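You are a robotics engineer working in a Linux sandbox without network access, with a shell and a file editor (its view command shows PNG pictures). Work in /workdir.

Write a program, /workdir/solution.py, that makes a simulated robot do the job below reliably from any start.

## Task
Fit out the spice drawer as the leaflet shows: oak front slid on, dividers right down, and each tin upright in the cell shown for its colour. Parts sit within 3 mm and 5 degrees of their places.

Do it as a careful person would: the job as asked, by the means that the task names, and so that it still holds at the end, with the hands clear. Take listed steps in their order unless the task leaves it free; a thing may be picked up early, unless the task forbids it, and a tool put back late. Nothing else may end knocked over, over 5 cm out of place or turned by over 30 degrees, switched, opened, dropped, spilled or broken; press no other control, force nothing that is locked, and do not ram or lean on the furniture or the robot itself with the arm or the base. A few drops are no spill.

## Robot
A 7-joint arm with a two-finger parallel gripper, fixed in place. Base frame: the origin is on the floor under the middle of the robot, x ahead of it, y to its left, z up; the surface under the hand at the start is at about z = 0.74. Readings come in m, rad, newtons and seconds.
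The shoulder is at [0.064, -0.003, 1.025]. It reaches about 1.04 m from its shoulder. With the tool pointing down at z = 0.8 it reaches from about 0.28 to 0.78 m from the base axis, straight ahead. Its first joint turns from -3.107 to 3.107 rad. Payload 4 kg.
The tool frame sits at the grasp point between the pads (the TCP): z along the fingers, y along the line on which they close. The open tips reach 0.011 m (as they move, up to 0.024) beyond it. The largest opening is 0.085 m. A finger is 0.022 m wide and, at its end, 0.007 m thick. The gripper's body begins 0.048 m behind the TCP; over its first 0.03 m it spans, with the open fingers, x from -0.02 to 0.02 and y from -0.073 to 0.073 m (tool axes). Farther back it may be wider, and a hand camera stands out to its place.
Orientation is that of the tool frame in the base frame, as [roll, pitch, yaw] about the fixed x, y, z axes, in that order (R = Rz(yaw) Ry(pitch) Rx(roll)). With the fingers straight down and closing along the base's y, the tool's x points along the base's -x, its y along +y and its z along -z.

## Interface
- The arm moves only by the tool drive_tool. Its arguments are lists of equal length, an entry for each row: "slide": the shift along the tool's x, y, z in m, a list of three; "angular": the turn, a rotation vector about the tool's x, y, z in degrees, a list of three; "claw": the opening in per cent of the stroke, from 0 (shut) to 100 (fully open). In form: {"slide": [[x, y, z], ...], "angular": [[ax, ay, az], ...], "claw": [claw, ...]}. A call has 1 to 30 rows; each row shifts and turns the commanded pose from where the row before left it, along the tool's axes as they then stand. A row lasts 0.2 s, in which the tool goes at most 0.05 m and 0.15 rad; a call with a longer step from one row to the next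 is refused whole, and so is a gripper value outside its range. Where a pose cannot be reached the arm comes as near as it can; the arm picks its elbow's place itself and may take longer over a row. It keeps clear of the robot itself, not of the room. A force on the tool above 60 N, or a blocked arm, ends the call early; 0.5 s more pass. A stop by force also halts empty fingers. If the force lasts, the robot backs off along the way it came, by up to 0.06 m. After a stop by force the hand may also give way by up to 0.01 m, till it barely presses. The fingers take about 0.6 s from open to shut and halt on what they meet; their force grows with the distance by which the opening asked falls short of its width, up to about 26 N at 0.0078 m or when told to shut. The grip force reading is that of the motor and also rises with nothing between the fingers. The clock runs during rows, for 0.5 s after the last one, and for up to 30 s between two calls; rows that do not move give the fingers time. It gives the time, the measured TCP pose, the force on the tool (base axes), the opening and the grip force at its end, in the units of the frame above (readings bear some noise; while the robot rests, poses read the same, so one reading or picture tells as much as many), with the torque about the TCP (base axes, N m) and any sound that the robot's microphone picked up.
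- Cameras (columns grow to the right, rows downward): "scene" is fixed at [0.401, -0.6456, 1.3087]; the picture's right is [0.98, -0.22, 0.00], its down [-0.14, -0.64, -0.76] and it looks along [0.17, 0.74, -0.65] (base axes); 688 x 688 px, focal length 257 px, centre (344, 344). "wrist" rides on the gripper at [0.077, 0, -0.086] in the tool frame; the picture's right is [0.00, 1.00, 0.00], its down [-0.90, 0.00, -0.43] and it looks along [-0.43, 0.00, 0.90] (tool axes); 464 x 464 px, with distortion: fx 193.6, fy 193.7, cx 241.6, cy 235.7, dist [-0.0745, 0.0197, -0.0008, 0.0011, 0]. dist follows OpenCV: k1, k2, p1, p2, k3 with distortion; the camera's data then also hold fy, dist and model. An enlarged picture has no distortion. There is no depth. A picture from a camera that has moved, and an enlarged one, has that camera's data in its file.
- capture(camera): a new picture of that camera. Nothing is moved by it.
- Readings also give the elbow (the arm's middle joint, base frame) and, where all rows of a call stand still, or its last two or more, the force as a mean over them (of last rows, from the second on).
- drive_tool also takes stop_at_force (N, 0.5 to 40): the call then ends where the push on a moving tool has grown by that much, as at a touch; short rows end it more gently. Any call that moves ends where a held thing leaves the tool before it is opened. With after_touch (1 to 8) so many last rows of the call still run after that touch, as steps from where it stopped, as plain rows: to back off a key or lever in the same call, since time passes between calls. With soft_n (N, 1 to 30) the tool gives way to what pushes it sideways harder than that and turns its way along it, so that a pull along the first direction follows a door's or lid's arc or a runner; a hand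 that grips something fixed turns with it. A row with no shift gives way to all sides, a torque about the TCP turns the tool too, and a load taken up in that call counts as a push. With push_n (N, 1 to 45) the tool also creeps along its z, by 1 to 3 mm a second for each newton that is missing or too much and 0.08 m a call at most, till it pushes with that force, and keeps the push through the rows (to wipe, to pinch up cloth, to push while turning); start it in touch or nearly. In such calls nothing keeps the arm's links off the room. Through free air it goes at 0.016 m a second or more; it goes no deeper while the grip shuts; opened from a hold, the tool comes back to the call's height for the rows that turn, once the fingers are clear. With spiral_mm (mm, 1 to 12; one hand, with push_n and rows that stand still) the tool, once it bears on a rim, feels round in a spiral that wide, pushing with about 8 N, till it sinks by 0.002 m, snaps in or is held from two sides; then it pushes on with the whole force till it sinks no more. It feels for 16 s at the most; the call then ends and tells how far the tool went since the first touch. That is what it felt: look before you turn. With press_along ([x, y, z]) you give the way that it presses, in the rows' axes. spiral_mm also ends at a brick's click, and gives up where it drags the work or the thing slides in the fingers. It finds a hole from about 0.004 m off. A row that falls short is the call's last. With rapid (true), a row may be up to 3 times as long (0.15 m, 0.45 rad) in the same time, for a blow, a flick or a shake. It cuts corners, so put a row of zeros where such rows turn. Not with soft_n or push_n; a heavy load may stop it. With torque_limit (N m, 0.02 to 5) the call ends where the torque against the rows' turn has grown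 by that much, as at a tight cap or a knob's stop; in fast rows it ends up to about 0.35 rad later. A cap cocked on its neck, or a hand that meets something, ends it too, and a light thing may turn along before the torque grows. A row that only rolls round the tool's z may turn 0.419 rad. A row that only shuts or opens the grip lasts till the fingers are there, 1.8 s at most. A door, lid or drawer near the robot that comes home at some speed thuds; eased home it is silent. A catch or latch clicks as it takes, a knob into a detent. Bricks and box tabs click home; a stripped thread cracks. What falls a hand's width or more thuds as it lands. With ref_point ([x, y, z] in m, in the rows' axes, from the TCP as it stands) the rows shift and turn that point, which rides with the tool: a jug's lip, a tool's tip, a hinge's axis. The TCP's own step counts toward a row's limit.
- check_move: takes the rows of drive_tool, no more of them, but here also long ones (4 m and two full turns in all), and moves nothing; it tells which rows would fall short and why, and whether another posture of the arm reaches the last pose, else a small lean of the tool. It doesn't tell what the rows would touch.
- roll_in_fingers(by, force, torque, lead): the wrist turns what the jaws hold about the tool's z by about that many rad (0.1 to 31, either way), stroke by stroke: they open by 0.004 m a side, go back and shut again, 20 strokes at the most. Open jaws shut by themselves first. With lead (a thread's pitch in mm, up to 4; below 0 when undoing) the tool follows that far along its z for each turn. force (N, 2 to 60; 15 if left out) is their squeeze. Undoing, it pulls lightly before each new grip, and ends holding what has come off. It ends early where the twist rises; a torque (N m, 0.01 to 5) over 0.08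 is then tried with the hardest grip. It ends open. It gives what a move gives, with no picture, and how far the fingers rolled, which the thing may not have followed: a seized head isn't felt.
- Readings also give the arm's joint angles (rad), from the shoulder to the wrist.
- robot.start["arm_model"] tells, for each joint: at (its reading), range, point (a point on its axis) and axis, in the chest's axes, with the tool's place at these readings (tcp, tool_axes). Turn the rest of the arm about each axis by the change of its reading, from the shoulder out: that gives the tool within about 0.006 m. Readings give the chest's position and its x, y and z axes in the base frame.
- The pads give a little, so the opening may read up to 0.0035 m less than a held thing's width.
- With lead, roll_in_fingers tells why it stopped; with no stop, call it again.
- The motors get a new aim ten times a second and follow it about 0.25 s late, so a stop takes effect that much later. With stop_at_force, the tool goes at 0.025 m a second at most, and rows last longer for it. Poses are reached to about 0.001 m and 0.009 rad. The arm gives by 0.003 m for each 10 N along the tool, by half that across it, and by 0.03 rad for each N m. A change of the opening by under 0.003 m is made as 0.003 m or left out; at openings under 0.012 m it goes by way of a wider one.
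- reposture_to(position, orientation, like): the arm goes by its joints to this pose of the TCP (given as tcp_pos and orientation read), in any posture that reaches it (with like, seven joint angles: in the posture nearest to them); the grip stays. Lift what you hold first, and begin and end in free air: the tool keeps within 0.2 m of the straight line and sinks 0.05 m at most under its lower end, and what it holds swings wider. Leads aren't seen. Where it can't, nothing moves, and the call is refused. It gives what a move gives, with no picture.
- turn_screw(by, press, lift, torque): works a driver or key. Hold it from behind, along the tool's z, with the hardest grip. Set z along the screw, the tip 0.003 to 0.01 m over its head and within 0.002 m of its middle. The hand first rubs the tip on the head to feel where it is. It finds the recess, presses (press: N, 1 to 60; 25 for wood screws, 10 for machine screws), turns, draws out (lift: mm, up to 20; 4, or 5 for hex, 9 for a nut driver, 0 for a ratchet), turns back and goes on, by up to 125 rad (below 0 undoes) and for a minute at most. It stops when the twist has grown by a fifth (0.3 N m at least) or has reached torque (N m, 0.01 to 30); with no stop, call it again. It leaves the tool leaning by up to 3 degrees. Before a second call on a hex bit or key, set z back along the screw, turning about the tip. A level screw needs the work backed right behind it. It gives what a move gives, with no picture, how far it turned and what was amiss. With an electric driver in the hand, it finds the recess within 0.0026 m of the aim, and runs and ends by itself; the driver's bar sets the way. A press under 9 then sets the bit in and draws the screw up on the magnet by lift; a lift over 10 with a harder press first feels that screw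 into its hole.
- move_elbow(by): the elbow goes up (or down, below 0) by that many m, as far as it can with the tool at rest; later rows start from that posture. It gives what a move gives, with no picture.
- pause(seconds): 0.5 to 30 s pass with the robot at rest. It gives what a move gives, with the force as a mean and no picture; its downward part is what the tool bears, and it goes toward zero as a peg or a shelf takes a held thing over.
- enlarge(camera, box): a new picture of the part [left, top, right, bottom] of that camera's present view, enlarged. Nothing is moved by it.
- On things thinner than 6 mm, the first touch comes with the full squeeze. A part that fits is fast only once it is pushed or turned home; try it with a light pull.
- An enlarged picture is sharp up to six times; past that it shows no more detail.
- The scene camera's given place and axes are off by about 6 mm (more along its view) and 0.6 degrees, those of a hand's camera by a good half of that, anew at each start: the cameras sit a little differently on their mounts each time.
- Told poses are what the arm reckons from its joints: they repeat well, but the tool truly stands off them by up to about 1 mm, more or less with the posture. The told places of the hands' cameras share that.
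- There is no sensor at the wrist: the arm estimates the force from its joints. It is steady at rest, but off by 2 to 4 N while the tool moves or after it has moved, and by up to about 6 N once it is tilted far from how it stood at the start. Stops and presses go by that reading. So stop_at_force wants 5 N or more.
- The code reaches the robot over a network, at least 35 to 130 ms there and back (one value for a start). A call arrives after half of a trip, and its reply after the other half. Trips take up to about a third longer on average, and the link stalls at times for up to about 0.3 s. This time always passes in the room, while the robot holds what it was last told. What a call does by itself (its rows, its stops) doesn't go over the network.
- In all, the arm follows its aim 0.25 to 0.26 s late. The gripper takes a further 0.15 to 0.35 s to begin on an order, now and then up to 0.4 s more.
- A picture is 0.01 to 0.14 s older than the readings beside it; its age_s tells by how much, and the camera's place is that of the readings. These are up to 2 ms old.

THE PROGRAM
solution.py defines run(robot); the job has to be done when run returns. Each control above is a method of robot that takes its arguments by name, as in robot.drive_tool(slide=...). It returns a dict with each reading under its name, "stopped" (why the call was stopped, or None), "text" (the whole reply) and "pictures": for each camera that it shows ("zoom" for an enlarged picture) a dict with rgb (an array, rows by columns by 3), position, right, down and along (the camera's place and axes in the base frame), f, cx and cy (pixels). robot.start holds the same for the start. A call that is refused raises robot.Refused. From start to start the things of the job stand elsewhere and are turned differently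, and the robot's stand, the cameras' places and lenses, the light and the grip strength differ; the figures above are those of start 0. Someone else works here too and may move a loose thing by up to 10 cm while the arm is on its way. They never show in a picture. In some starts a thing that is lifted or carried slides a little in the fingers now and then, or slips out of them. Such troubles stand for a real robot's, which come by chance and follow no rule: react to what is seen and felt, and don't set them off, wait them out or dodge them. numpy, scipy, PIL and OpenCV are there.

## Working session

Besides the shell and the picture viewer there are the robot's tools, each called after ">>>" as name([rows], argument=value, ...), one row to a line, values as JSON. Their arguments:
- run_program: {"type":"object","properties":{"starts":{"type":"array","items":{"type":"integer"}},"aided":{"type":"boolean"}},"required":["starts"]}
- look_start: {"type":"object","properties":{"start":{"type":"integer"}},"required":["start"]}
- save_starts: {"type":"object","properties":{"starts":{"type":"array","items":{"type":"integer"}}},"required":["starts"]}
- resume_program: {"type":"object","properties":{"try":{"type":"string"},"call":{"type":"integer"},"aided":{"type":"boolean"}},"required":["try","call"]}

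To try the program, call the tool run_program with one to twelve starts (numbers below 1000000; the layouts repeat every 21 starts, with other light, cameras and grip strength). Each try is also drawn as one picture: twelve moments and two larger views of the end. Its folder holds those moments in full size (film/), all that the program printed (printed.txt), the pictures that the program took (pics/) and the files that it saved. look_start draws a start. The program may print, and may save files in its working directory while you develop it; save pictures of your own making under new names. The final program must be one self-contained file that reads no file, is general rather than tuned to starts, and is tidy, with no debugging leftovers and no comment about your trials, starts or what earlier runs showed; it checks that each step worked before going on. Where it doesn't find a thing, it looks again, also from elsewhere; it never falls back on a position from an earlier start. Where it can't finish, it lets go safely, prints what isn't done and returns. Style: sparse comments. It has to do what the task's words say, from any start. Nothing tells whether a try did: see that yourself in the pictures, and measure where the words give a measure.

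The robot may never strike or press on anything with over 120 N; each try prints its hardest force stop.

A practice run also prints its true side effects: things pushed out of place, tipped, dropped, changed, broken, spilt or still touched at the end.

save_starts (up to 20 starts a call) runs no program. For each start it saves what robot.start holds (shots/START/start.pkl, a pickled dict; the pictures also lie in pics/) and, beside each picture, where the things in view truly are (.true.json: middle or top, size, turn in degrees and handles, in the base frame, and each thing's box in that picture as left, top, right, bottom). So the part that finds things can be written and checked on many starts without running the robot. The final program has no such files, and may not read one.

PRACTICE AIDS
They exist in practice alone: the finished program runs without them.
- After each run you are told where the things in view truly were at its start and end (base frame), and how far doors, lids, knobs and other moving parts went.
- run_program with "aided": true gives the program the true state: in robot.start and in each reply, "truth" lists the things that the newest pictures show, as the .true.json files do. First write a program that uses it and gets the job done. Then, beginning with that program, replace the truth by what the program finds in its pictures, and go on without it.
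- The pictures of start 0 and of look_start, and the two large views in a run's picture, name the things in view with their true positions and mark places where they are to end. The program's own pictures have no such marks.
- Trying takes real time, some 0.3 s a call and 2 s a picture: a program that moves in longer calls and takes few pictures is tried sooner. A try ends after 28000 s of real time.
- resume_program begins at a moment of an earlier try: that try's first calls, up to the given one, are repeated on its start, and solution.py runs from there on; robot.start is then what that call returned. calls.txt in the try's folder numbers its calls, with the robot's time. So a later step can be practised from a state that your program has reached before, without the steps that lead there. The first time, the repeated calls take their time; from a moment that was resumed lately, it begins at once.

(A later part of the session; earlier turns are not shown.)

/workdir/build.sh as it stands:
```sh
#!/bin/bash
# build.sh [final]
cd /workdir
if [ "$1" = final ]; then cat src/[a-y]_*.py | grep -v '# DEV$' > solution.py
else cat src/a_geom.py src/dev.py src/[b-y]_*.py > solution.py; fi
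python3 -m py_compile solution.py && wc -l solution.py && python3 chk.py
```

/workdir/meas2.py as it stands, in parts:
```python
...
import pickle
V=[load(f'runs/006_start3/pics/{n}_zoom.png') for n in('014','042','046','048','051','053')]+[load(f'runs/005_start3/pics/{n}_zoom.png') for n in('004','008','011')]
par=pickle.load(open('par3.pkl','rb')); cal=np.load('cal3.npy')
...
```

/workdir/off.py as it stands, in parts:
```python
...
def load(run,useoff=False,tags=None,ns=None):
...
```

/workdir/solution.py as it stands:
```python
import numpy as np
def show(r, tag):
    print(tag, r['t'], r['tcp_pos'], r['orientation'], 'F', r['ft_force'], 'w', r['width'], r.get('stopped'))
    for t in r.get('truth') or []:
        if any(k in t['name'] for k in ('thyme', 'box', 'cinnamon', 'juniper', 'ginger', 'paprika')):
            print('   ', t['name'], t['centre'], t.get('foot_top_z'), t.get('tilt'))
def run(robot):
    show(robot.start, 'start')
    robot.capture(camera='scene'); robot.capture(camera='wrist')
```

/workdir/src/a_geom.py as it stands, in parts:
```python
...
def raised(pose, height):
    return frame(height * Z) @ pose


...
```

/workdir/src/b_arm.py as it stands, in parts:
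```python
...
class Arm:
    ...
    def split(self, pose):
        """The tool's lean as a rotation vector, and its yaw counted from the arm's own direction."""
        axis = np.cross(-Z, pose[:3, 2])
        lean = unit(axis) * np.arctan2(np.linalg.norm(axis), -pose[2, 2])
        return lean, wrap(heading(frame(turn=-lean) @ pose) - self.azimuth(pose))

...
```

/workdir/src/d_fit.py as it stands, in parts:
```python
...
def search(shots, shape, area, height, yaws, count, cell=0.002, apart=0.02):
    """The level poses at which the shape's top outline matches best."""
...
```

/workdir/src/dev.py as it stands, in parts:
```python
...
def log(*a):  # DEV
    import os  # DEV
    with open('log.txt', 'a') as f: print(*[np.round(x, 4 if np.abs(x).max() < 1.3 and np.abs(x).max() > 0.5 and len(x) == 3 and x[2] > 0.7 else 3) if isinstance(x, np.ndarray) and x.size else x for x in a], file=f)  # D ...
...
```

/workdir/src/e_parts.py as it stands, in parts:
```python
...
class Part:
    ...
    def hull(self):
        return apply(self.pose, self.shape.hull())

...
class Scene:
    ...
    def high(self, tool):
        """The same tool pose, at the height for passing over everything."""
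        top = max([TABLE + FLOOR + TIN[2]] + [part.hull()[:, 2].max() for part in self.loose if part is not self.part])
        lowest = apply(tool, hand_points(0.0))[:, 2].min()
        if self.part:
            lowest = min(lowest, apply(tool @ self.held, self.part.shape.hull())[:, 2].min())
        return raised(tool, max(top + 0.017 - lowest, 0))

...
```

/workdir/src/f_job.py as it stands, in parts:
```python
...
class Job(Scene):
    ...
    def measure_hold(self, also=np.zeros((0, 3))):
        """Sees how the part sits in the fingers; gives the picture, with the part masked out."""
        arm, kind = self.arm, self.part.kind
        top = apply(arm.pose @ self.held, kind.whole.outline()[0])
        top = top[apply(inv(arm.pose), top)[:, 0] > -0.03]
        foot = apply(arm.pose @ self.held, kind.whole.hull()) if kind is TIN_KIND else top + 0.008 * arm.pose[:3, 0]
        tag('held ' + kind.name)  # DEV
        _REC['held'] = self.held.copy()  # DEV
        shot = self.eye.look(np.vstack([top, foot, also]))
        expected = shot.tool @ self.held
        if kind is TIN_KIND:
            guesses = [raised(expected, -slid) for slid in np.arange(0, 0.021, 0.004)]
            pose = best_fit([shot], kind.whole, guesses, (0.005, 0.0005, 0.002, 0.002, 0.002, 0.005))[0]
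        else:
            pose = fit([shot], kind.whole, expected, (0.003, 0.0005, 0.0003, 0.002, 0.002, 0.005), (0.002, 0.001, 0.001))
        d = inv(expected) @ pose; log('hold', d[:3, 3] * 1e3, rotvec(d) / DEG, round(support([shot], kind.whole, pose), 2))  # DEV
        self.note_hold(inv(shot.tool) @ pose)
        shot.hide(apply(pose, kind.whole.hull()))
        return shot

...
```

```bash
cd /workdir && cat > st_slide.py <<'E'
import re,glob,numpy as np
out=[];n=0;runs=0
for f in sorted(glob.glob('runs/0[2-4][0-9]_*/log.txt')):
    L=open(f).read().split('\n'); kind=None; tot=0; runs+=1
    for i,l in enumerate(L):
        if l.startswith('grasp'): tot=0
        if l.startswith('== held'): kind=l[8:]
        if l.startswith('hold') and kind=='tin':
            v=np.array(re.search(r'\[([^\]]*)\]',l)[1].split(),float); n+=1; tot+=v[2]
            if abs(v[2])>3.5: out.append((f[5:-8],'tin',round(v[2],1),round(tot,1),l.split()[-1],'second' if L[i+1].startswith('drawer now') else 'first'))
        if l.startswith('lower left') and kind in('oak front','long divider') and L[i-4].startswith('drawer now') and float(l.split()[-1])>3: out.append((f[5:-8],kind,l))
        if l.startswith('level') and float(l.split()[-1])>3 and '047_start69' not in f: out.append((f[5:-8],kind,l))
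print(n,runs)
for o in out: print(*o)
E
python3 st_slide.py; grep -n "0.017" src/*.py
```

```text
957 126
020_start50 long divider lower left 31.7
020_start51 long divider lower left 31.9
020_start52 long divider lower left 13.2
020_start52 long divider level 14.4
020_start52 tin -19.9 -19.9 0.59 first
020_start53 oak front level 5.2
020_start53 long divider lower left 31.9
020_start53 tin -5.9 -5.1 0.66 second
020_start55 oak front lower left 3.2
025_start16 oak front lower left 32.8
025_start16 oak front lower left 55.9
025_start16 oak front lower left 56.0
025_start9 oak front lower left 56.2
028_start56 tin -6.9 -7.0 0.59 second
028_start56 tin -4.2 -5.0 0.57 second
028_start57 oak front lower left 6.7
028_start57 tin -3.5 -3.7 0.58 second
028_start59 tin -8.0 -8.0 0.57 first
028_start60 tin -4.9 -4.9 0.6 first
028_start74 tin -5.5 -5.7 0.59 second
030_start63 tin -6.6 -6.4 0.65 second
030_start71 tin -5.4 -8.1 0.63 second
030_start72 oak front lower left 5.2
038_start107 oak front lower left 5.0
038_start88 tin -12.2 -12.2 0.43 first
038_start88 tin -6.2 -5.8 0.63 second
038_start90 oak front lower left 56.1
038_start92 tin -20.0 -20.0 0.57 first
038_start92 tin -21.5 -21.5 0.48 first
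038_start93 oak front lower left 4.9
038_start93 tin -4.8 -5.2 0.64 second
038_start93 tin -16.0 -16.0 0.34 first
038_start95 tin -3.6 -3.6 0.32 first
038_start95 tin -4.3 -8.0 0.37 second
039_start92 tin -16.1 -16.1 0.16 first
039_start92 tin -8.2 -24.3 0.26 second
044_start71 oak front lower left 7.6
045_start72 long divider lower left 15.1
045_start72 long divider level 15.2
046_start71 oak front lower left 59.6
046_start75 long divider lower left 31.3
047_start72 oak front lower left 4.5
048_start69 long divider level 15.6
src/e_parts.py:215:        return raised(tool, max(top + 0.017 - lowest, 0))
src/f_job.py:30:    for slant, depth in itertools.product(np.arange(-150, 151, 7.5) * DEG, (0.017, 0.03, 0.042, 0.055, 0.068)):
```

```bash
cd /workdir && python3 - <<'E'
p='src/e_parts.py'; s=open(p).read()
a='''        """The same tool pose, at the height for passing over everything."""
'''
b='''        """The same tool pose, at the height for passing over everything, even if the held part slides down in the fingers."""
'''
assert s.count(a)==1; s=s.replace(a,b)
a='''self.part.shape.hull())[:, 2].min())
        return raised(tool, max(top + 0.017'''
b='''self.part.shape.hull())[:, 2].min() - 0.015)
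        return raised(tool, max(top + 0.017'''
assert s.count(a)==1; s=s.replace(a,b)
open(p,'w').write(s)
p='src/f_job.py'; s=open(p).read()
a='np.arange(0, 0.021, 0.004)'; assert s.count(a)==1
open(p,'w').write(s.replace(a,'np.arange(0, 0.025, 0.004)'))
E
./build.sh final; for r in runs/03[789]_* runs/048_*; do python3 - $r <<'E'
import sys,re,numpy as np
L=open(sys.argv[1]+'/log.txt').read().split('\n')
d=[np.array(re.search(r'\[([^\]]*)\]',l)[1].split(),float) for l in L if l.startswith('drawer now')]
first=[l for l in L if l.startswith('drawer [')][0]
print(sys.argv[1][5:],first[7:34],'sum',np.round(np.sum(d,0)[:2],1),'max',np.round(np.abs(d).max(0)[:2],1))
E
done
```

```text
1705 solution.py
unused: []
037_start76 [ 0.5692 -0.1597  0.798 ] - sum [-1.2  7.4] max [0.6 2.3]
037_start77 [ 0.5685 -0.0593  0.798 ] - sum [-3.3  3.2] max [1.  1.1]
037_start78 [ 0.5686 -0.2094  0.798 ] - sum [-2.5  3.2] max [0.9 0.9]
037_start79 [ 0.5669 -0.2082  0.798 ] - sum [-1. -3.] max [1.4 1.1]
037_start80 [ 0.5674 -0.0108  0.798 ] - sum [ 2.7 -0.3] max [1.3 1.5]
037_start81 [ 0.5687 -0.1096  0.798 ] - sum [-0.4  5.8] max [0.6 1.5]
037_start82 [ 0.5685 -0.0095  0.798 ] - sum [-3.8  2.9] max [0.8 1.3]
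037_start84 [ 0.5676 -0.0598  0.798 ] - sum [0.9 0.6] max [1.  0.5]
037_start85 [ 0.5676 -0.0096  0.798 ] - sum [-0.5 -0.1] max [1.  0.7]
037_start87 [ 0.5681 -0.0087  0.798 ] - sum [-0.9  4. ] max [2.1 1.2]
038_start107 [ 0.5674 -0.0594  0.798 ] - sum [-2.4 -1.2] max [0.8 1.2]
038_start88 [ 0.5676 -0.1097  0.798 ] - sum [-3.2 -0.6] max [1.8 0.8]
038_start89 [ 0.5677 -0.1104  0.798 ] - sum [-0.2  0.2] max [0.6 0.5]
038_start90 [ 0.5676 -0.0087  0.798 ] - sum [-5.9  0.2] max [1.7 1.3]
038_start91 [ 0.5683 -0.0594  0.798 ] - sum [-2.5  3.3] max [0.9 1.3]
038_start92 [ 0.5675 -0.11    0.798 ] - sum [-3.2  1.9] max [2.  1.1]
038_start93 [ 0.568  -0.0599  0.798 ] - sum [ 1.1 -3.6] max [1.  1.1]
038_start94 [ 0.5678 -0.1115  0.798 ] - sum [ 2.5 -0.3] max [1.1 0.8]
038_start95 [0.5681 0.0902 0.798 ] -89. sum [ 0.6 -0.2] max [1.  0.5]
038_start96 [ 0.5689 -0.1593  0.798 ] - sum [-4.6  4.7] max [1.4 1.7]
039_start107 [ 0.5674 -0.0594  0.798 ] - sum [-1.  -1.1] max [1.2 0.5]
039_start92 [ 0.5674 -0.11    0.798 ] - sum [-3.8  2.4] max [1.7 1.4]
048_start2 [ 0.5678 -0.0599  0.798 ] - sum [-0.1  4.3] max [0.8 2. ]
048_start69 [ 0.5688 -0.0092  0.798 ] - sum [-7.   6.4] max [3.1 2. ]
048_start76 [ 0.5694 -0.1597  0.798 ] - sum [-4.7  7.3] max [1.6 2.4]
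```

>>> run_program(starts=[105,104,115,118,119,120,121,122,123,124,126,127])

```text
start 105: the program ran to its end; ended at 773 s after 442 calls; force stops 0; side effects: none; picture: runs/053_start105/film.png
truly, at the start (base frame, m): oak drawer front middle [0.751, -0.314, 0.786], turned 14.0 degrees; long divider middle [0.785, -0.006, 0.767], turned -85.0 degrees; short divider middle [0.715, -0.088, 0.767], turned -85.0 degrees; short divider middle [0.703, 0.063, 0.767], turned -85.0 degrees; short divider middle [0.753, -0.085, 0.767], turned -85.0 degrees; short divider middle [0.741, 0.066, 0.767], turned -85.0 degrees; cinnamon tin middle [0.505, 0.166, 0.782], turned -154.0 degrees; paprika tin middle [0.388, 0.165, 0.782], turned 8.0 degrees; turmeric tin middle [0.42, -0.275, 0.782], turned -114.0 degrees; thyme tin middle [0.71, 0.175, 0.782], turned -78.0 degrees; cloves tin middle [0.566, 0.255, 0.782], turned 50.0 degrees; ginger tin middle [0.635, -0.302, 0.782], turned 130.0 degrees; poppy seeds tin middle [0.746, 0.271, 0.782], turned -94.0 degrees; mace tin middle [0.594, 0.148, 0.782], turned -100.0 degrees; nutmeg tin middle [0.597, -0.395, 0.782], turned -82.0 degrees; juniper tin middle [0.528, -0.283, 0.782], turned -68.0 degrees
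truly, at the end (base frame, m): oak drawer front middle [0.57, -0.224, 0.787], turned -90.0 degrees; long divider middle [0.57, -0.056, 0.769], turned 90.0 degrees; short divider middle [0.569, -0.026, 0.769], turned -180.0 degrees; short divider middle [0.569, 0.033, 0.769], turned -180.0 degrees; short divider middle [0.57, -0.086, 0.769], turned 180.0 degrees; short divider middle [0.57, -0.147, 0.769], turned 180.0 degrees; cinnamon tin middle [0.601, 0.065, 0.789], turned -130.0 degrees; paprika tin middle [0.6, 0.004, 0.789], turned 27.0 degrees; turmeric tin middle [0.599, -0.056, 0.789], turned -122.0 degrees; thyme tin middle [0.6, -0.117, 0.789], turned -138.0 degrees; cloves tin middle [0.6, -0.176, 0.789], turned -22.0 degrees; ginger tin middle [0.539, 0.064, 0.789], turned -160.0 degrees; poppy seeds tin middle [0.539, 0.004, 0.789], turned -71.0 degrees; mace tin middle [0.539, -0.057, 0.789], turned 154.0 degrees; nutmeg tin middle [0.54, -0.117, 0.789], turned -91.0 degrees; juniper tin middle [0.539, -0.176, 0.789], turned -73.0 degrees
oak front: the oak front slipped out of the fingers
turmeric tin: a tin has been moved
The drawer is fitted out.

start 104: the program ran to its end; ended at 727 s after 408 calls; force stops 0; side effects: none; picture: runs/053_start104/film.png
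truly, at the start (base frame, m): oak drawer front middle [0.684, -0.375, 0.786], turned 8.0 degrees; long divider middle [0.781, -0.06, 0.767], turned -89.0 degrees; short divider middle [0.705, -0.137, 0.767], turned -89.0 degrees; short divider middle [0.704, 0.015, 0.767], turned -89.0 degrees; short divider middle [0.743, -0.136, 0.767], turned -89.0 degrees; short divider middle [0.742, 0.016, 0.767], turned -89.0 degrees; cinnamon tin middle [0.618, 0.237, 0.782], turned -140.0 degrees; paprika tin middle [0.515, 0.119, 0.782], turned -75.0 degrees; turmeric tin middle [0.482, -0.427, 0.782], turned -17.0 degrees; thyme tin middle [0.704, 0.125, 0.782], turned -89.0 degrees; cloves tin middle [0.421, 0.169, 0.782], turned 157.0 degrees; ginger tin middle [0.707, -0.245, 0.782], turned -91.0 degrees; poppy seeds tin middle [0.74, 0.194, 0.782], turned -90.0 degrees; mace tin middle [0.612, 0.105, 0.782], turned -81.0 degrees; nutmeg tin middle [0.604, -0.349, 0.782], turned -61.0 degrees; juniper tin middle [0.429, -0.338, 0.782], turned -31.0 degrees
truly, at the end (base frame, m): oak drawer front middle [0.57, -0.28, 0.787], turned -90.0 degrees; long divider middle [0.57, -0.113, 0.769], turned 90.0 degrees; short divider middle [0.569, -0.203, 0.769], turned 180.0 degrees; short divider middle [0.57, -0.083, 0.769], turned 180.0 degrees; short divider middle [0.57, -0.143, 0.769], turned 180.0 degrees; short divider middle [0.57, -0.022, 0.769], turned 180.0 degrees; cinnamon tin middle [0.601, 0.007, 0.789], turned -118.0 degrees; paprika tin middle [0.599, -0.053, 0.789], turned -135.0 degrees; turmeric tin middle [0.6, -0.112, 0.789], turned -16.0 degrees; thyme tin middle [0.6, -0.172, 0.789], turned -144.0 degrees; cloves tin middle [0.6, -0.233, 0.789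], turned 87.0 degrees; ginger tin middle [0.54, 0.008, 0.789], turned -25.0 degrees; poppy seeds tin middle [0.54, -0.052, 0.789], turned -151.0 degrees; mace tin middle [0.54, -0.112, 0.789], turned -136.0 degrees; nutmeg tin middle [0.54, -0.173, 0.789], turned -58.0 degrees; juniper tin middle [0.539, -0.233, 0.789], turned -34.0 degrees
The drawer is fitted out.

start 115: the program ran to its end; ended at 883 s after 467 calls; force stops 0; side effects: none; picture: runs/053_start115/film.png
truly, at the start (base frame, m): oak drawer front middle [0.711, -0.399, 0.786], turned -7.0 degrees; long divider middle [0.746, -0.053, 0.767], turned -89.0 degrees; short divider middle [0.67, -0.13, 0.767], turned -89.0 degrees; short divider middle [0.669, 0.022, 0.767], turned -89.0 degrees; short divider middle [0.708, -0.129, 0.767], turned -89.0 degrees; short divider middle [0.707, 0.023, 0.767], turned -89.0 degrees; cinnamon tin middle [0.603, 0.206, 0.782], turned -89.0 degrees; paprika tin middle [0.425, 0.091, 0.782], turned -92.0 degrees; turmeric tin middle [0.513, -0.486, 0.782], turned -43.0 degrees; thyme tin middle [0.688, 0.135, 0.782], turned -73.0 degrees; cloves tin middle [0.431, 0.202, 0.782], turned -33.0 degrees; ginger tin middle [0.624, -0.356, 0.782], turned -40.0 degrees; poppy seeds tin middle [0.794, 0.201, 0.782], turned -141.0 degrees; mace tin middle [0.609, 0.102, 0.782], turned -81.0 degrees; nutmeg tin middle [0.539, -0.39, 0.782], turned -86.0 degrees; juniper tin middle [0.435, -0.365, 0.782], turned -53.0 degrees
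truly, at the end (base frame, m): oak drawer front middle [0.571, -0.273, 0.787], turned -90.0 degrees; long divider middle [0.571, -0.106, 0.769], turned 90.0 degrees; short divider middle [0.571, -0.136, 0.769], turned 180.0 degrees; short divider middle [0.571, -0.196, 0.769], turned -180.0 degrees; short divider middle [0.571, -0.016, 0.769], turned -180.0 degrees; short divider middle [0.571, -0.076, 0.769], turned -180.0 degrees; cinnamon tin middle [0.6, 0.015, 0.789], turned -65.0 degrees; paprika tin middle [0.602, -0.046, 0.789], turned -151.0 degrees; turmeric tin middle [0.6, -0.105, 0.789], turned -40.0 degrees; thyme tin middle [0.601, -0.165, 0.789], turned -130.0 degrees; cloves tin middle [0.602, -0.226, 0.789], turned -107.0 degrees; ginger tin middle [0.54, 0.015, 0.789], turned 78.0 degrees; poppy seeds tin middle [0.541, -0.046, 0.789], turned 159.0 degrees; mace tin middle [0.541, -0.106, 0.789], turned 179.0 degrees; nutmeg tin middle [0.541, -0.166, 0.789], turned -92.0 degrees; juniper tin middle [0.541, -0.226, 0.789], turned -54.0 degrees
oak front: a tin has been moved
oak front: the arm did not get where it was sent
The drawer is fitted out.

start 118: the program ran to its end; ended at 692 s after 389 calls; force stops 0; side effects: none; picture: runs/053_start118/film.png
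truly, at the start (base frame, m): oak drawer front middle [0.755, -0.444, 0.786], turned -16.0 degrees; long divider middle [0.756, -0.095, 0.767], turned -87.0 degrees; short divider middle [0.684, -0.175, 0.767], turned -87.0 degrees; short divider middle [0.676, -0.023, 0.767], turned -87.0 degrees; short divider middle [0.721, -0.173, 0.767], turned -87.0 degrees; short divider middle [0.714, -0.021, 0.767], turned -87.0 degrees; cinnamon tin middle [0.506, 0.075, 0.782], turned -97.0 degrees; paprika tin middle [0.417, 0.066, 0.782], turned -77.0 degrees; turmeric tin middle [0.509, -0.525, 0.782], turned -104.0 degrees; thyme tin middle [0.688, 0.085, 0.782], turned -73.0 degrees; cloves tin middle [0.508, 0.153, 0.782], turned -48.0 degrees; ginger tin middle [0.652, -0.386, 0.782], turned -136.0 degrees; poppy seeds tin middle [0.723, 0.183, 0.782], turned -123.0 degrees; mace tin middle [0.611, 0.075, 0.782], turned -86.0 degrees; nutmeg tin middle [0.646, -0.517, 0.782], turned -106.0 degrees; juniper tin middle [0.426, -0.43, 0.782], turned -20.0 degrees
truly, at the end (base frame, m): oak drawer front middle [0.571, -0.325, 0.787], turned -90.0 degrees; long divider middle [0.572, -0.159, 0.769], turned 90.0 degrees; short divider middle [0.572, -0.189, 0.769], turned 180.0 degrees; short divider middle [0.572, -0.249, 0.769], turned 0.0 degrees; short divider middle [0.573, -0.129, 0.769], turned 180.0 degrees; short divider middle [0.573, -0.069, 0.769], turned 180.0 degrees; cinnamon tin middle [0.605, -0.039, 0.789], turned 179.0 degrees; paprika tin middle [0.603, -0.1, 0.789], turned -128.0 degrees; turmeric tin middle [0.604, -0.158, 0.789], turned -100.0 degrees; thyme tin middle [0.603, -0.219, 0.789], turned -126.0 degrees; cloves tin middle [0.602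, -0.279, 0.789], turned -112.0 degrees; ginger tin middle [0.544, -0.038, 0.789], turned -133.0 degrees; poppy seeds tin middle [0.543, -0.098, 0.789], turned 177.0 degrees; mace tin middle [0.543, -0.158, 0.789], turned -139.0 degrees; nutmeg tin middle [0.543, -0.218, 0.789], turned -110.0 degrees; juniper tin middle [0.541, -0.278, 0.789], turned -16.0 degrees
paprika tin: the tin is no longer where it was
The drawer is fitted out.

start 119: the program ran to its end; ended at 676 s after 385 calls; force stops 0; side effects: none; picture: runs/053_start119/film.png
truly, at the start (base frame, m): oak drawer front middle [0.757, -0.282, 0.786], turned -3.0 degrees; long divider middle [0.768, -0.034, 0.767], turned -85.0 degrees; short divider middle [0.699, -0.116, 0.767], turned -85.0 degrees; short divider middle [0.686, 0.036, 0.767], turned -85.0 degrees; short divider middle [0.737, -0.113, 0.767], turned -85.0 degrees; short divider middle [0.724, 0.039, 0.767], turned -85.0 degrees; cinnamon tin middle [0.541, 0.188, 0.782], turned -108.0 degrees; paprika tin middle [0.394, 0.08, 0.782], turned -70.0 degrees; turmeric tin middle [0.526, -0.413, 0.782], turned -56.0 degrees; thyme tin middle [0.748, 0.188, 0.782], turned -64.0 degrees; cloves tin middle [0.562, 0.293, 0.782], turned -93.0 degrees; ginger tin middle [0.694, -0.265, 0.782], turned -100.0 degrees; poppy seeds tin middle [0.719, 0.304, 0.782], turned -86.0 degrees; mace tin middle [0.657, 0.177, 0.782], turned -110.0 degrees; nutmeg tin middle [0.695, -0.344, 0.782], turned -94.0 degrees; juniper tin middle [0.59, -0.287, 0.782], turned -81.0 degrees
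truly, at the end (base frame, m): oak drawer front middle [0.574, -0.23, 0.787], turned -90.0 degrees; long divider middle [0.573, -0.063, 0.769], turned 90.0 degrees; short divider middle [0.573, 0.027, 0.769], turned -180.0 degrees; short divider middle [0.574, -0.153, 0.769], turned -180.0 degrees; short divider middle [0.573, -0.033, 0.769], turned -180.0 degrees; short divider middle [0.573, -0.093, 0.769], turned -180.0 degrees; cinnamon tin middle [0.605, 0.057, 0.789], turned -84.0 degrees; paprika tin middle [0.603, -0.003, 0.789], turned -128.0 degrees; turmeric tin middle [0.604, -0.064, 0.789], turned -60.0 degrees; thyme tin middle [0.604, -0.124, 0.789], turned -124.0 degrees; cloves tin middle [0.605, -0.182, 0.789], turned -168.0 degrees; ginger tin middle [0.544, 0.058, 0.789], turned -17.0 degrees; poppy seeds tin middle [0.543, -0.003, 0.789], turned -155.0 degrees; mace tin middle [0.543, -0.063, 0.789], turned -171.0 degrees; nutmeg tin middle [0.544, -0.124, 0.789], turned -110.0 degrees; juniper tin middle [0.543, -0.184, 0.789], turned -53.0 degrees
The drawer is fitted out.

start 120: the program ran to its end; ended at 906 s after 494 calls; force stops 0; side effects: none; picture: runs/053_start120/film.png
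truly, at the start (base frame, m): oak drawer front middle [0.747, -0.422, 0.786], turned -8.0 degrees; long divider middle [0.754, -0.177, 0.767], turned -84.0 degrees; short divider middle [0.687, -0.26, 0.767], turned -84.0 degrees; short divider middle [0.671, -0.109, 0.767], turned -84.0 degrees; short divider middle [0.724, -0.256, 0.767], turned -84.0 degrees; short divider middle [0.708, -0.105, 0.767], turned -84.0 degrees; cinnamon tin middle [0.626, 0.149, 0.782], turned -103.0 degrees; paprika tin middle [0.436, 0.009, 0.782], turned -111.0 degrees; turmeric tin middle [0.505, -0.549, 0.782], turned -101.0 degrees; thyme tin middle [0.72, 0.02, 0.782], turned -81.0 degrees; cloves tin middle [0.546, 0.017, 0.782], turned -56.0 degrees; ginger tin middle [0.619, -0.459, 0.782], turned -145.0 degrees; poppy seeds tin middle [0.719, 0.113, 0.782], turned -132.0 degrees; mace tin middle [0.643, 0.029, 0.782], turned -70.0 degrees; nutmeg tin middle [0.66, -0.555, 0.782], turned -81.0 degrees; juniper tin middle [0.452, -0.472, 0.782], turned -82.0 degrees
truly, at the end (base frame, m): oak drawer front middle [0.569, -0.381, 0.787], turned -90.0 degrees; long divider middle [0.569, -0.214, 0.769], turned 90.0 degrees; short divider middle [0.569, -0.184, 0.769], turned -180.0 degrees; short divider middle [0.569, -0.304, 0.769], turned 0.0 degrees; short divider middle [0.569, -0.244, 0.769], turned -180.0 degrees; short divider middle [0.568, -0.124, 0.769], turned -180.0 degrees; cinnamon tin middle [0.6, -0.095, 0.789], turned -162.0 degrees; paprika tin middle [0.598, -0.155, 0.789], turned -159.0 degrees; turmeric tin middle [0.6, -0.214, 0.789], turned -94.0 degrees; thyme tin middle [0.599, -0.275, 0.789], turned -127.0 degrees; cloves tin middle [0.599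, -0.334, 0.789], turned -103.0 degrees; ginger tin middle [0.538, -0.094, 0.789], turned -150.0 degrees; poppy seeds tin middle [0.538, -0.153, 0.789], turned 176.0 degrees; mace tin middle [0.538, -0.214, 0.789], turned 55.0 degrees; nutmeg tin middle [0.539, -0.273, 0.789], turned -84.0 degrees; juniper tin middle [0.54, -0.335, 0.789], turned -77.0 degrees
mace tin: the tin slipped out of the fingers
juniper tin: the poppy seed tin is not in its place
The drawer is fitted out.

start 121: the program ran to its end; ended at 1631 s after 709 calls; force stops 0; side effects: none; picture: runs/053_start121/film.png
truly, at the start (base frame, m): oak drawer front middle [0.737, -0.427, 0.786], turned 29.0 degrees; long divider middle [0.769, -0.155, 0.767], turned -83.0 degrees; short divider middle [0.703, -0.24, 0.767], turned -83.0 degrees; short divider middle [0.684, -0.089, 0.767], turned -83.0 degrees; short divider middle [0.741, -0.235, 0.767], turned -83.0 degrees; short divider middle [0.722, -0.084, 0.767], turned -83.0 degrees; cinnamon tin middle [0.614, 0.117, 0.782], turned -103.0 degrees; paprika tin middle [0.469, 0.026, 0.782], turned -105.0 degrees; turmeric tin middle [0.465, -0.557, 0.782], turned -118.0 degrees; thyme tin middle [0.686, 0.024, 0.782], turned -82.0 degrees; cloves tin middle [0.472, 0.103, 0.782], turned -63.0 degrees; ginger tin middle [0.637, -0.445, 0.782], turned -127.0 degrees; poppy seeds tin middle [0.714, 0.11, 0.782], turned -103.0 degrees; mace tin middle [0.611, -0.009, 0.782], turned -88.0 degrees; nutmeg tin middle [0.545, -0.578, 0.782], turned 175.0 degrees; juniper tin middle [0.514, -0.437, 0.782], turned -17.0 degrees
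truly, at the end (base frame, m): oak drawer front middle [0.571, -0.381, 0.787], turned -90.0 degrees; long divider middle [0.571, -0.214, 0.769], turned 90.0 degrees; short divider middle [0.571, -0.124, 0.769], turned 180.0 degrees; short divider middle [0.571, -0.244, 0.769], turned 180.0 degrees; short divider middle [0.571, -0.184, 0.769], turned 180.0 degrees; short divider middle [0.571, -0.304, 0.769], turned 180.0 degrees; cinnamon tin middle [0.601, -0.095, 0.789], turned -161.0 degrees; paprika tin middle [0.602, -0.155, 0.789], turned 177.0 degrees; turmeric tin middle [0.602, -0.214, 0.789], turned -109.0 degrees; thyme tin middle [0.601, -0.275, 0.789], turned -129.0 degrees; cloves tin middle [0.602, -0.334, 0.789], turned -122.0 degrees; ginger tin middle [0.542, -0.095, 0.789], turned -107.0 degrees; poppy seeds tin middle [0.541, -0.154, 0.789], turned -157.0 degrees; mace tin middle [0.541, -0.214, 0.789], turned -72.0 degrees; nutmeg tin middle [0.575, -0.53, 0.782], turned -80.0 degrees; juniper tin middle [0.54, -0.335, 0.789], turned 12.0 degrees
nutmeg tin: the tin slipped out of the fingers
nutmeg tin: the fingers missed the tin
nutmeg tin: the tin is out of reach
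nutmeg tin: the tin is out of reach
nutmeg tin: the tin is out of reach
nutmeg tin: the tin is out of reach
juniper tin: the tin is out of reach
juniper tin: the tin is out of reach
Not done: nutmeg tin

start 122: the program ran to its end; ended at 879 s after 448 calls; force stops 0; side effects: none; picture: runs/053_start122/film.png
truly, at the start (base frame, m): oak drawer front middle [0.788, -0.27, 0.786], turned 13.0 degrees; long divider middle [0.748, 0.019, 0.767], turned -87.0 degrees; short divider middle [0.676, -0.061, 0.767], turned -87.0 degrees; short divider middle [0.668, 0.091, 0.767], turned -87.0 degrees; short divider middle [0.714, -0.059, 0.767], turned -87.0 degrees; short divider middle [0.706, 0.093, 0.767], turned -87.0 degrees; cinnamon tin middle [0.611, 0.341, 0.782], turned -94.0 degrees; paprika tin middle [0.432, 0.162, 0.782], turned -107.0 degrees; turmeric tin middle [0.524, -0.385, 0.782], turned -91.0 degrees; thyme tin middle [0.674, 0.239, 0.782], turned -85.0 degrees; cloves tin middle [0.447, 0.283, 0.782], turned -65.0 degrees; ginger tin middle [0.695, -0.244, 0.782], turned -114.0 degrees; poppy seeds tin middle [0.717, 0.319, 0.782], turned -141.0 degrees; mace tin middle [0.608, 0.235, 0.782], turned -90.0 degrees; nutmeg tin middle [0.679, -0.328, 0.782], turned -101.0 degrees; juniper tin middle [0.606, -0.249, 0.782], turned -44.0 degrees
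truly, at the end (base frame, m): oak drawer front middle [0.569, -0.183, 0.787], turned -90.0 degrees; long divider middle [0.569, -0.015, 0.769], turned 90.0 degrees; short divider middle [0.569, 0.014, 0.769], turned 180.0 degrees; short divider middle [0.569, -0.105, 0.769], turned 180.0 degrees; short divider middle [0.569, 0.074, 0.769], turned 180.0 degrees; short divider middle [0.569, -0.046, 0.769], turned 180.0 degrees; cinnamon tin middle [0.6, 0.103, 0.789], turned -81.0 degrees; paprika tin middle [0.6, 0.043, 0.789], turned -85.0 degrees; turmeric tin middle [0.599, -0.017, 0.789], turned -97.0 degrees; thyme tin middle [0.599, -0.076, 0.789], turned -151.0 degrees; cloves tin middle [0.6, -0.136, 0.789], turned -145.0 degrees; ginger tin middle [0.54, 0.104, 0.789], turned -49.0 degrees; poppy seeds tin middle [0.539, 0.044, 0.789], turned -8.0 degrees; mace tin middle [0.537, -0.014, 0.789], turned -159.0 degrees; nutmeg tin middle [0.538, -0.076, 0.789], turned -123.0 degrees; juniper tin middle [0.537, -0.136, 0.789], turned -35.0 degrees
poppy seed tin: the tin slipped out of the fingers
The drawer is fitted out.

start 123: the program ran to its end; ended at 681 s after 368 calls; force stops 0; side effects: none; picture: runs/053_start123/film.png
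truly, at the start (base frame, m): oak drawer front middle [0.764, -0.352, 0.786], turned -11.0 degrees; long divider middle [0.786, -0.088, 0.767], turned -96.0 degrees; short divider middle [0.703, -0.156, 0.767], turned -96.0 degrees; short divider middle [0.719, -0.005, 0.767], turned -96.0 degrees; short divider middle [0.741, -0.16, 0.767], turned -96.0 degrees; short divider middle [0.757, -0.009, 0.767], turned -96.0 degrees; cinnamon tin middle [0.62, 0.24, 0.782], turned -112.0 degrees; paprika tin middle [0.521, 0.114, 0.782], turned -87.0 degrees; turmeric tin middle [0.53, -0.419, 0.782], turned -95.0 degrees; thyme tin middle [0.687, 0.159, 0.782], turned -76.0 degrees; cloves tin middle [0.47, 0.229, 0.782], turned -85.0 degrees; ginger tin middle [0.666, -0.355, 0.782], turned -50.0 degrees; poppy seeds tin middle [0.756, 0.249, 0.782], turned 3.0 degrees; mace tin middle [0.61, 0.104, 0.782], turned -93.0 degrees; nutmeg tin middle [0.55, -0.332, 0.782], turned -54.0 degrees; juniper tin middle [0.422, -0.328, 0.782], turned 141.0 degrees
truly, at the end (base frame, m): oak drawer front middle [0.57, -0.273, 0.787], turned -90.0 degrees; long divider middle [0.571, -0.106, 0.769], turned 90.0 degrees; short divider middle [0.572, -0.016, 0.769], turned 180.0 degrees; short divider middle [0.571, -0.136, 0.769], turned 180.0 degrees; short divider middle [0.571, -0.076, 0.769], turned 180.0 degrees; short divider middle [0.571, -0.196, 0.769], turned 180.0 degrees; cinnamon tin middle [0.602, 0.015, 0.789], turned -90.0 degrees; paprika tin middle [0.602, -0.046, 0.789], turned -145.0 degrees; turmeric tin middle [0.601, -0.106, 0.789], turned -98.0 degrees; thyme tin middle [0.602, -0.166, 0.789], turned -136.0 degrees; cloves tin middle [0.601, -0.226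, 0.789], turned -160.0 degrees; ginger tin middle [0.541, 0.015, 0.789], turned 19.0 degrees; poppy seeds tin middle [0.542, -0.046, 0.789], turned -62.0 degrees; mace tin middle [0.542, -0.106, 0.789], turned 165.0 degrees; nutmeg tin middle [0.541, -0.166, 0.789], turned -20.0 degrees; juniper tin middle [0.54, -0.226, 0.789], turned 138.0 degrees
The drawer is fitted out.

start 124: the program ran to its end; ended at 669 s after 380 calls; force stops 0; side effects: none; picture: runs/053_start124/film.png
truly, at the start (base frame, m): oak drawer front middle [0.721, -0.31, 0.786], turned -9.0 degrees; long divider middle [0.763, 0.028, 0.767], turned -94.0 degrees; short divider middle [0.682, -0.043, 0.767], turned -94.0 degrees; short divider middle [0.693, 0.109, 0.767], turned -94.0 degrees; short divider middle [0.72, -0.045, 0.767], turned -94.0 degrees; short divider middle [0.73, 0.106, 0.767], turned -94.0 degrees; cinnamon tin middle [0.627, 0.338, 0.782], turned -125.0 degrees; paprika tin middle [0.481, 0.207, 0.782], turned -26.0 degrees; turmeric tin middle [0.415, -0.314, 0.782], turned -71.0 degrees; thyme tin middle [0.69, 0.233, 0.782], turned -84.0 degrees; cloves tin middle [0.473, 0.289, 0.782], turned -37.0 degrees; ginger tin middle [0.635, -0.238, 0.782], turned -109.0 degrees; poppy seeds tin middle [0.789, 0.223, 0.782], turned -93.0 degrees; mace tin middle [0.583, 0.236, 0.782], turned -81.0 degrees; nutmeg tin middle [0.577, -0.371, 0.782], turned -80.0 degrees; juniper tin middle [0.516, -0.239, 0.782], turned -54.0 degrees
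truly, at the end (base frame, m): oak drawer front middle [0.569, -0.173, 0.787], turned -90.0 degrees; long divider middle [0.569, -0.006, 0.769], turned 90.0 degrees; short divider middle [0.569, 0.024, 0.769], turned -180.0 degrees; short divider middle [0.569, 0.085, 0.769], turned -180.0 degrees; short divider middle [0.569, -0.036, 0.769], turned -180.0 degrees; short divider middle [0.568, -0.096, 0.769], turned -180.0 degrees; cinnamon tin middle [0.598, 0.115, 0.789], turned -110.0 degrees; paprika tin middle [0.599, 0.055, 0.789], turned -22.0 degrees; turmeric tin middle [0.598, -0.005, 0.789], turned -75.0 degrees; thyme tin middle [0.599, -0.065, 0.789], turned -149.0 degrees; cloves tin middle [0.599, -0.125, 0.789], turned -117.0 degrees; ginger tin middle [0.539, 0.114, 0.789], turned -11.0 degrees; poppy seeds tin middle [0.538, 0.053, 0.789], turned -64.0 degrees; mace tin middle [0.538, -0.006, 0.789], turned -151.0 degrees; nutmeg tin middle [0.538, -0.065, 0.789], turned -89.0 degrees; juniper tin middle [0.539, -0.125, 0.789], turned -41.0 degrees
The drawer is fitted out.

start 126: the program ran to its end; ended at 799 s after 447 calls; force stops 0; side effects: none; picture: runs/053_start126/film.png
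truly, at the start (base frame, m): oak drawer front middle [0.751, -0.314, 0.786], turned 14.0 degrees; long divider middle [0.785, -0.006, 0.767], turned -85.0 degrees; short divider middle [0.715, -0.088, 0.767], turned -85.0 degrees; short divider middle [0.703, 0.063, 0.767], turned -85.0 degrees; short divider middle [0.753, -0.085, 0.767], turned -85.0 degrees; short divider middle [0.741, 0.066, 0.767], turned -85.0 degrees; cinnamon tin middle [0.505, 0.166, 0.782], turned -154.0 degrees; paprika tin middle [0.388, 0.165, 0.782], turned 8.0 degrees; turmeric tin middle [0.42, -0.275, 0.782], turned -114.0 degrees; thyme tin middle [0.71, 0.175, 0.782], turned -78.0 degrees; cloves tin middle [0.566, 0.255, 0.782], turned 50.0 degrees; ginger tin middle [0.635, -0.302, 0.782], turned 130.0 degrees; poppy seeds tin middle [0.746, 0.271, 0.782], turned -94.0 degrees; mace tin middle [0.594, 0.148, 0.782], turned -100.0 degrees; nutmeg tin middle [0.597, -0.395, 0.782], turned -82.0 degrees; juniper tin middle [0.528, -0.283, 0.782], turned -68.0 degrees
truly, at the end (base frame, m): oak drawer front middle [0.565, -0.23, 0.787], turned -90.0 degrees; long divider middle [0.564, -0.063, 0.769], turned 90.0 degrees; short divider middle [0.564, -0.093, 0.769], turned 180.0 degrees; short divider middle [0.565, -0.033, 0.769], turned 180.0 degrees; short divider middle [0.564, 0.027, 0.769], turned 180.0 degrees; short divider middle [0.564, -0.153, 0.769], turned -180.0 degrees; cinnamon tin middle [0.593, 0.056, 0.789], turned -129.0 degrees; paprika tin middle [0.594, -0.004, 0.789], turned -63.0 degrees; turmeric tin middle [0.594, -0.063, 0.789], turned -121.0 degrees; thyme tin middle [0.594, -0.123, 0.789], turned -138.0 degrees; cloves tin middle [0.594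, -0.183, 0.789], turned -21.0 degrees; ginger tin middle [0.535, 0.057, 0.789], turned -143.0 degrees; poppy seeds tin middle [0.533, -0.002, 0.789], turned -161.0 degrees; mace tin middle [0.534, -0.063, 0.789], turned 170.0 degrees; nutmeg tin middle [0.533, -0.123, 0.789], turned -90.0 degrees; juniper tin middle [0.534, -0.183, 0.789], turned -36.0 degrees
short divider 3: the short divider slipped out of the fingers
short divider 4: the short divider slipped out of the fingers
The drawer is fitted out.

start 127: the program ran to its end; ended at 700 s after 383 calls; force stops 0; side effects: none; picture: runs/053_start127/film.png
truly, at the start (base frame, m): oak drawer front middle [0.721, -0.293, 0.786], turned -35.0 degrees; long divider middle [0.786, 0.022, 0.767], turned -95.0 degrees; short divider middle [0.703, -0.046, 0.767], turned -95.0 degrees; short divider middle [0.718, 0.105, 0.767], turned -95.0 degrees; short divider middle [0.741, -0.05, 0.767], turned -95.0 degrees; short divider middle [0.755, 0.102, 0.767], turned -95.0 degrees; cinnamon tin middle [0.639, 0.317, 0.782], turned -157.0 degrees; paprika tin middle [0.412, 0.111, 0.782], turned 94.0 degrees; turmeric tin middle [0.403, -0.364, 0.782], turned -152.0 degrees; thyme tin middle [0.698, 0.233, 0.782], turned -60.0 degrees; cloves tin middle [0.517, 0.221, 0.782], turned -60.0 degrees; ginger tin middle [0.703, -0.161, 0.782], turned -151.0 degrees; poppy seeds tin middle [0.768, 0.318, 0.782], turned -139.0 degrees; mace tin middle [0.613, 0.213, 0.782], turned -81.0 degrees; nutmeg tin middle [0.551, -0.28, 0.782], turned -40.0 degrees; juniper tin middle [0.44, -0.218, 0.782], turned -62.0 degrees
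truly, at the end (base frame, m): oak drawer front middle [0.568, -0.182, 0.787], turned -90.0 degrees; long divider middle [0.568, -0.014, 0.769], turned 90.0 degrees; short divider middle [0.568, 0.075, 0.769], turned 180.0 degrees; short divider middle [0.568, -0.045, 0.769], turned 180.0 degrees; short divider middle [0.568, 0.016, 0.769], turned 180.0 degrees; short divider middle [0.568, -0.104, 0.769], turned 180.0 degrees; cinnamon tin middle [0.599, 0.104, 0.789], turned -142.0 degrees; paprika tin middle [0.598, 0.045, 0.789], turned 125.0 degrees; turmeric tin middle [0.597, -0.015, 0.789], turned -150.0 degrees; thyme tin middle [0.598, -0.076, 0.789], turned -126.0 degrees; cloves tin middle [0.598, -0.135, 0.789], turned -132.0 degrees; ginger tin middle [0.539, 0.105, 0.789], turned -92.0 degrees; poppy seeds tin middle [0.537, 0.046, 0.789], turned -118.0 degrees; mace tin middle [0.537, -0.015, 0.789], turned -147.0 degrees; nutmeg tin middle [0.537, -0.074, 0.789], turned -56.0 degrees; juniper tin middle [0.538, -0.134, 0.789], turned -91.0 degrees
The drawer is fitted out.
```

```bash
cd /workdir; cp solution.py final_053.py; grep -n reposture runs/053_start121/calls.txt | tr '\n' ';'; ls runs/053_start121/pics | grep png | sed 's/_zoom.png//' | tr '\n' ' ' | cut -c400-
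```

```text
3:3 12.7 s reposture_to;334:334 654.8 s reposture_to;401:401 835.5 s reposture_to;445:445 953.5 s reposture_to;483:483 1062.0 s reposture_to;509:509 1111.1 s reposture_to;535:535 1160.1 s reposture_to;560:560 1206.8 s reposture_to;604:604 1331.7 s reposture_to; 390 392 395 397 399 402 404 406 408 410 412 415 417 420 422 424 426 428 430 432 434 436 438 449 451 453 455 457 459 462 464 466 468 470 473 475 477 480 482 484 486 488 490 496 498 500 502 504 506 508 510 513 515 517 520 522 524 526 528 530 535 537 539 541 543 545 547 549 553 555 557 562 564 566 568 570 572 574 576 579 581 584 589 591 593 595 597 599 601 603 605 607 609 614 616 619 621 623 625 627 629 631 633 635 638 640 642 645 647 649 651 653 655 660 662 664 666 668 671 673 675 677 679 681 683 685 687 691 693 695 697 699 701 703 705 707 709 711 713 727 729 731 744 746 748 751 752 759 762 767 
```

View /workdir/runs/053_start121/film.png

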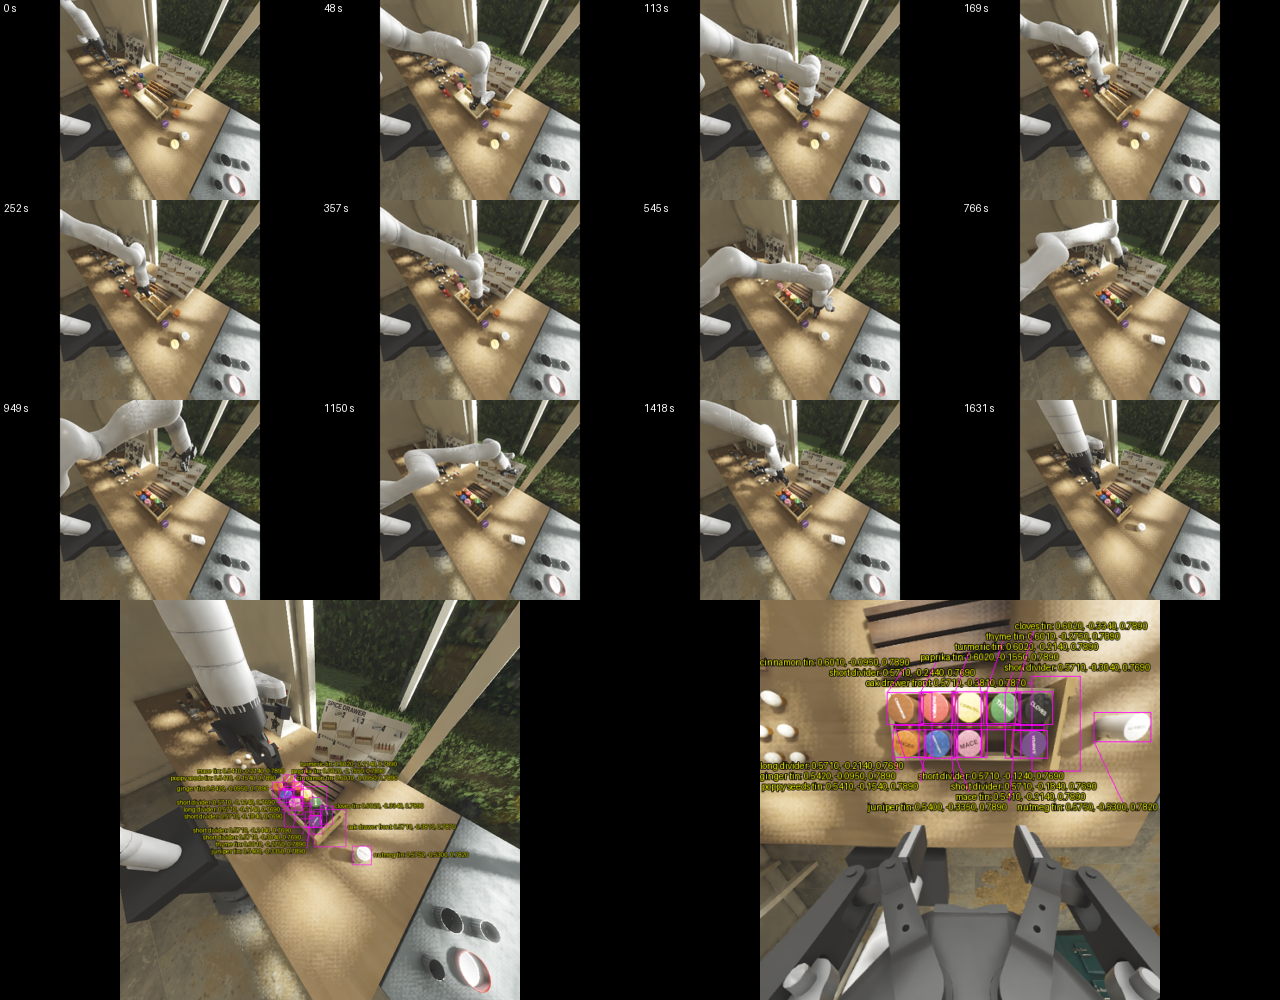

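```bash
cd /workdir && cat > mo.py <<'E'
import cv2,numpy as np,json,sys
run,ns,cols,sz=sys.argv[1],sys.argv[2].split(','),int(sys.argv[3]),int(sys.argv[4])
ims=[]
for n in ns:
    n='%03d'%int(n)
    im=cv2.resize(cv2.imread(f'{run}/pics/{n}_zoom.png'),(sz,sz),interpolation=cv2.INTER_AREA); p=json.load(open(f'{run}/pics/{n}_zoom.json'))['position']
    cv2.putText(im,n+' '+str(np.round(p,2)),(4,14),0,0.42,(0,255,255),1); ims.append(im)
ims+=[np.zeros_like(ims[0])]*(-len(ims)%cols)
cv2.imwrite('/tmp/a.png',np.vstack([np.hstack(ims[i:i+cols]) for i in range(0,len(ims),cols)]))
E
python3 - <<'E'
import json,glob,numpy as np
print('; '.join(f[-13:-10]+' '+' '.join('%.2f'%v for v in json.load(open(f))['position']) for f in sorted(glob.glob('/workdir/runs/053_start121/pics/*_zoom.json')) if 375<int(f[-13:-10])<535 or 700<int(f[-13:-10])<730))
E
```

```text
378 0.47 -0.50 1.18; 380 0.47 -0.20 1.18; 382 0.47 0.10 1.18; 384 0.47 0.40 1.18; 386 0.66 0.36 1.18; 388 0.66 0.09 1.18; 390 0.66 -0.18 1.18; 392 0.66 -0.45 1.18; 395 0.44 -0.54 1.13; 397 0.57 -0.54 1.14; 399 0.58 -0.41 1.13; 402 0.83 -0.44 0.98; 404 0.91 -0.33 1.00; 406 0.83 -0.25 0.94; 408 0.90 0.31 1.01; 410 0.82 0.42 0.99; 412 0.73 0.33 0.95; 415 0.68 -0.11 0.99; 417 0.82 -0.17 0.99; 420 0.91 -0.07 1.01; 422 0.53 -0.09 0.97; 424 0.72 -0.22 0.97; 426 0.86 -0.03 0.98; 428 0.69 -0.06 0.99; 430 0.83 -0.11 0.99; 432 0.92 -0.01 1.01; 434 0.78 0.35 0.97; 436 0.87 0.41 1.04; 438 0.80 0.53 1.03; 449 0.47 0.40 1.18; 451 0.47 0.10 1.18; 453 0.47 -0.20 1.18; 455 0.47 -0.50 1.18; 457 0.66 -0.44 1.18; 459 0.66 -0.18 1.18; 462 0.66 0.09 1.18; 464 0.66 0.36 1.18; 466 0.77 0.31 0.95; 468 0.85 0.40 0.99; 470 0.76 0.50 0.98; 473 0.90 0.32 1.01; 475 0.81 0.42 0.99; 477 0.73 0.33 0.95; 480 0.69 -0.15 1.00; 482 0.84 -0.21 1.00; 484 0.92 -0.10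 1.03; 486 0.84 -0.41 1.02; 488 0.91 -0.30 1.03; 490 0.82 -0.23 0.97; 496 0.47 -0.50 1.18; 498 0.47 -0.20 1.18; 500 0.47 0.10 1.18; 502 0.47 0.40 1.18; 504 0.66 0.36 1.18; 506 0.66 0.09 1.18; 508 0.66 -0.18 1.18; 510 0.65 -0.45 1.18; 513 0.78 -0.32 0.97; 515 0.86 -0.40 1.02; 517 0.94 -0.29 1.05; 520 0.69 -0.15 1.00; 522 0.84 -0.21 1.00; 524 0.92 -0.11 1.03; 526 0.75 -0.31 0.95; 528 0.84 -0.40 1.00; 530 0.92 -0.29 1.02; 701 0.94 -0.09 1.03; 703 0.71 0.07 0.99; 705 0.80 0.24 0.99; 707 0.70 0.41 0.99; 709 0.60 -0.66 1.03; 711 0.63 -0.53 1.01; 713 0.51 -0.45 1.01; 727 0.32 -0.65 0.97; 729 0.52 -0.65 0.97
```

```bash
cd /workdir && python3 mo.py runs/053_start121 378,392,395,397,399,404,410,436,455,457,468,709 4 330
```

```text
(no output)
```

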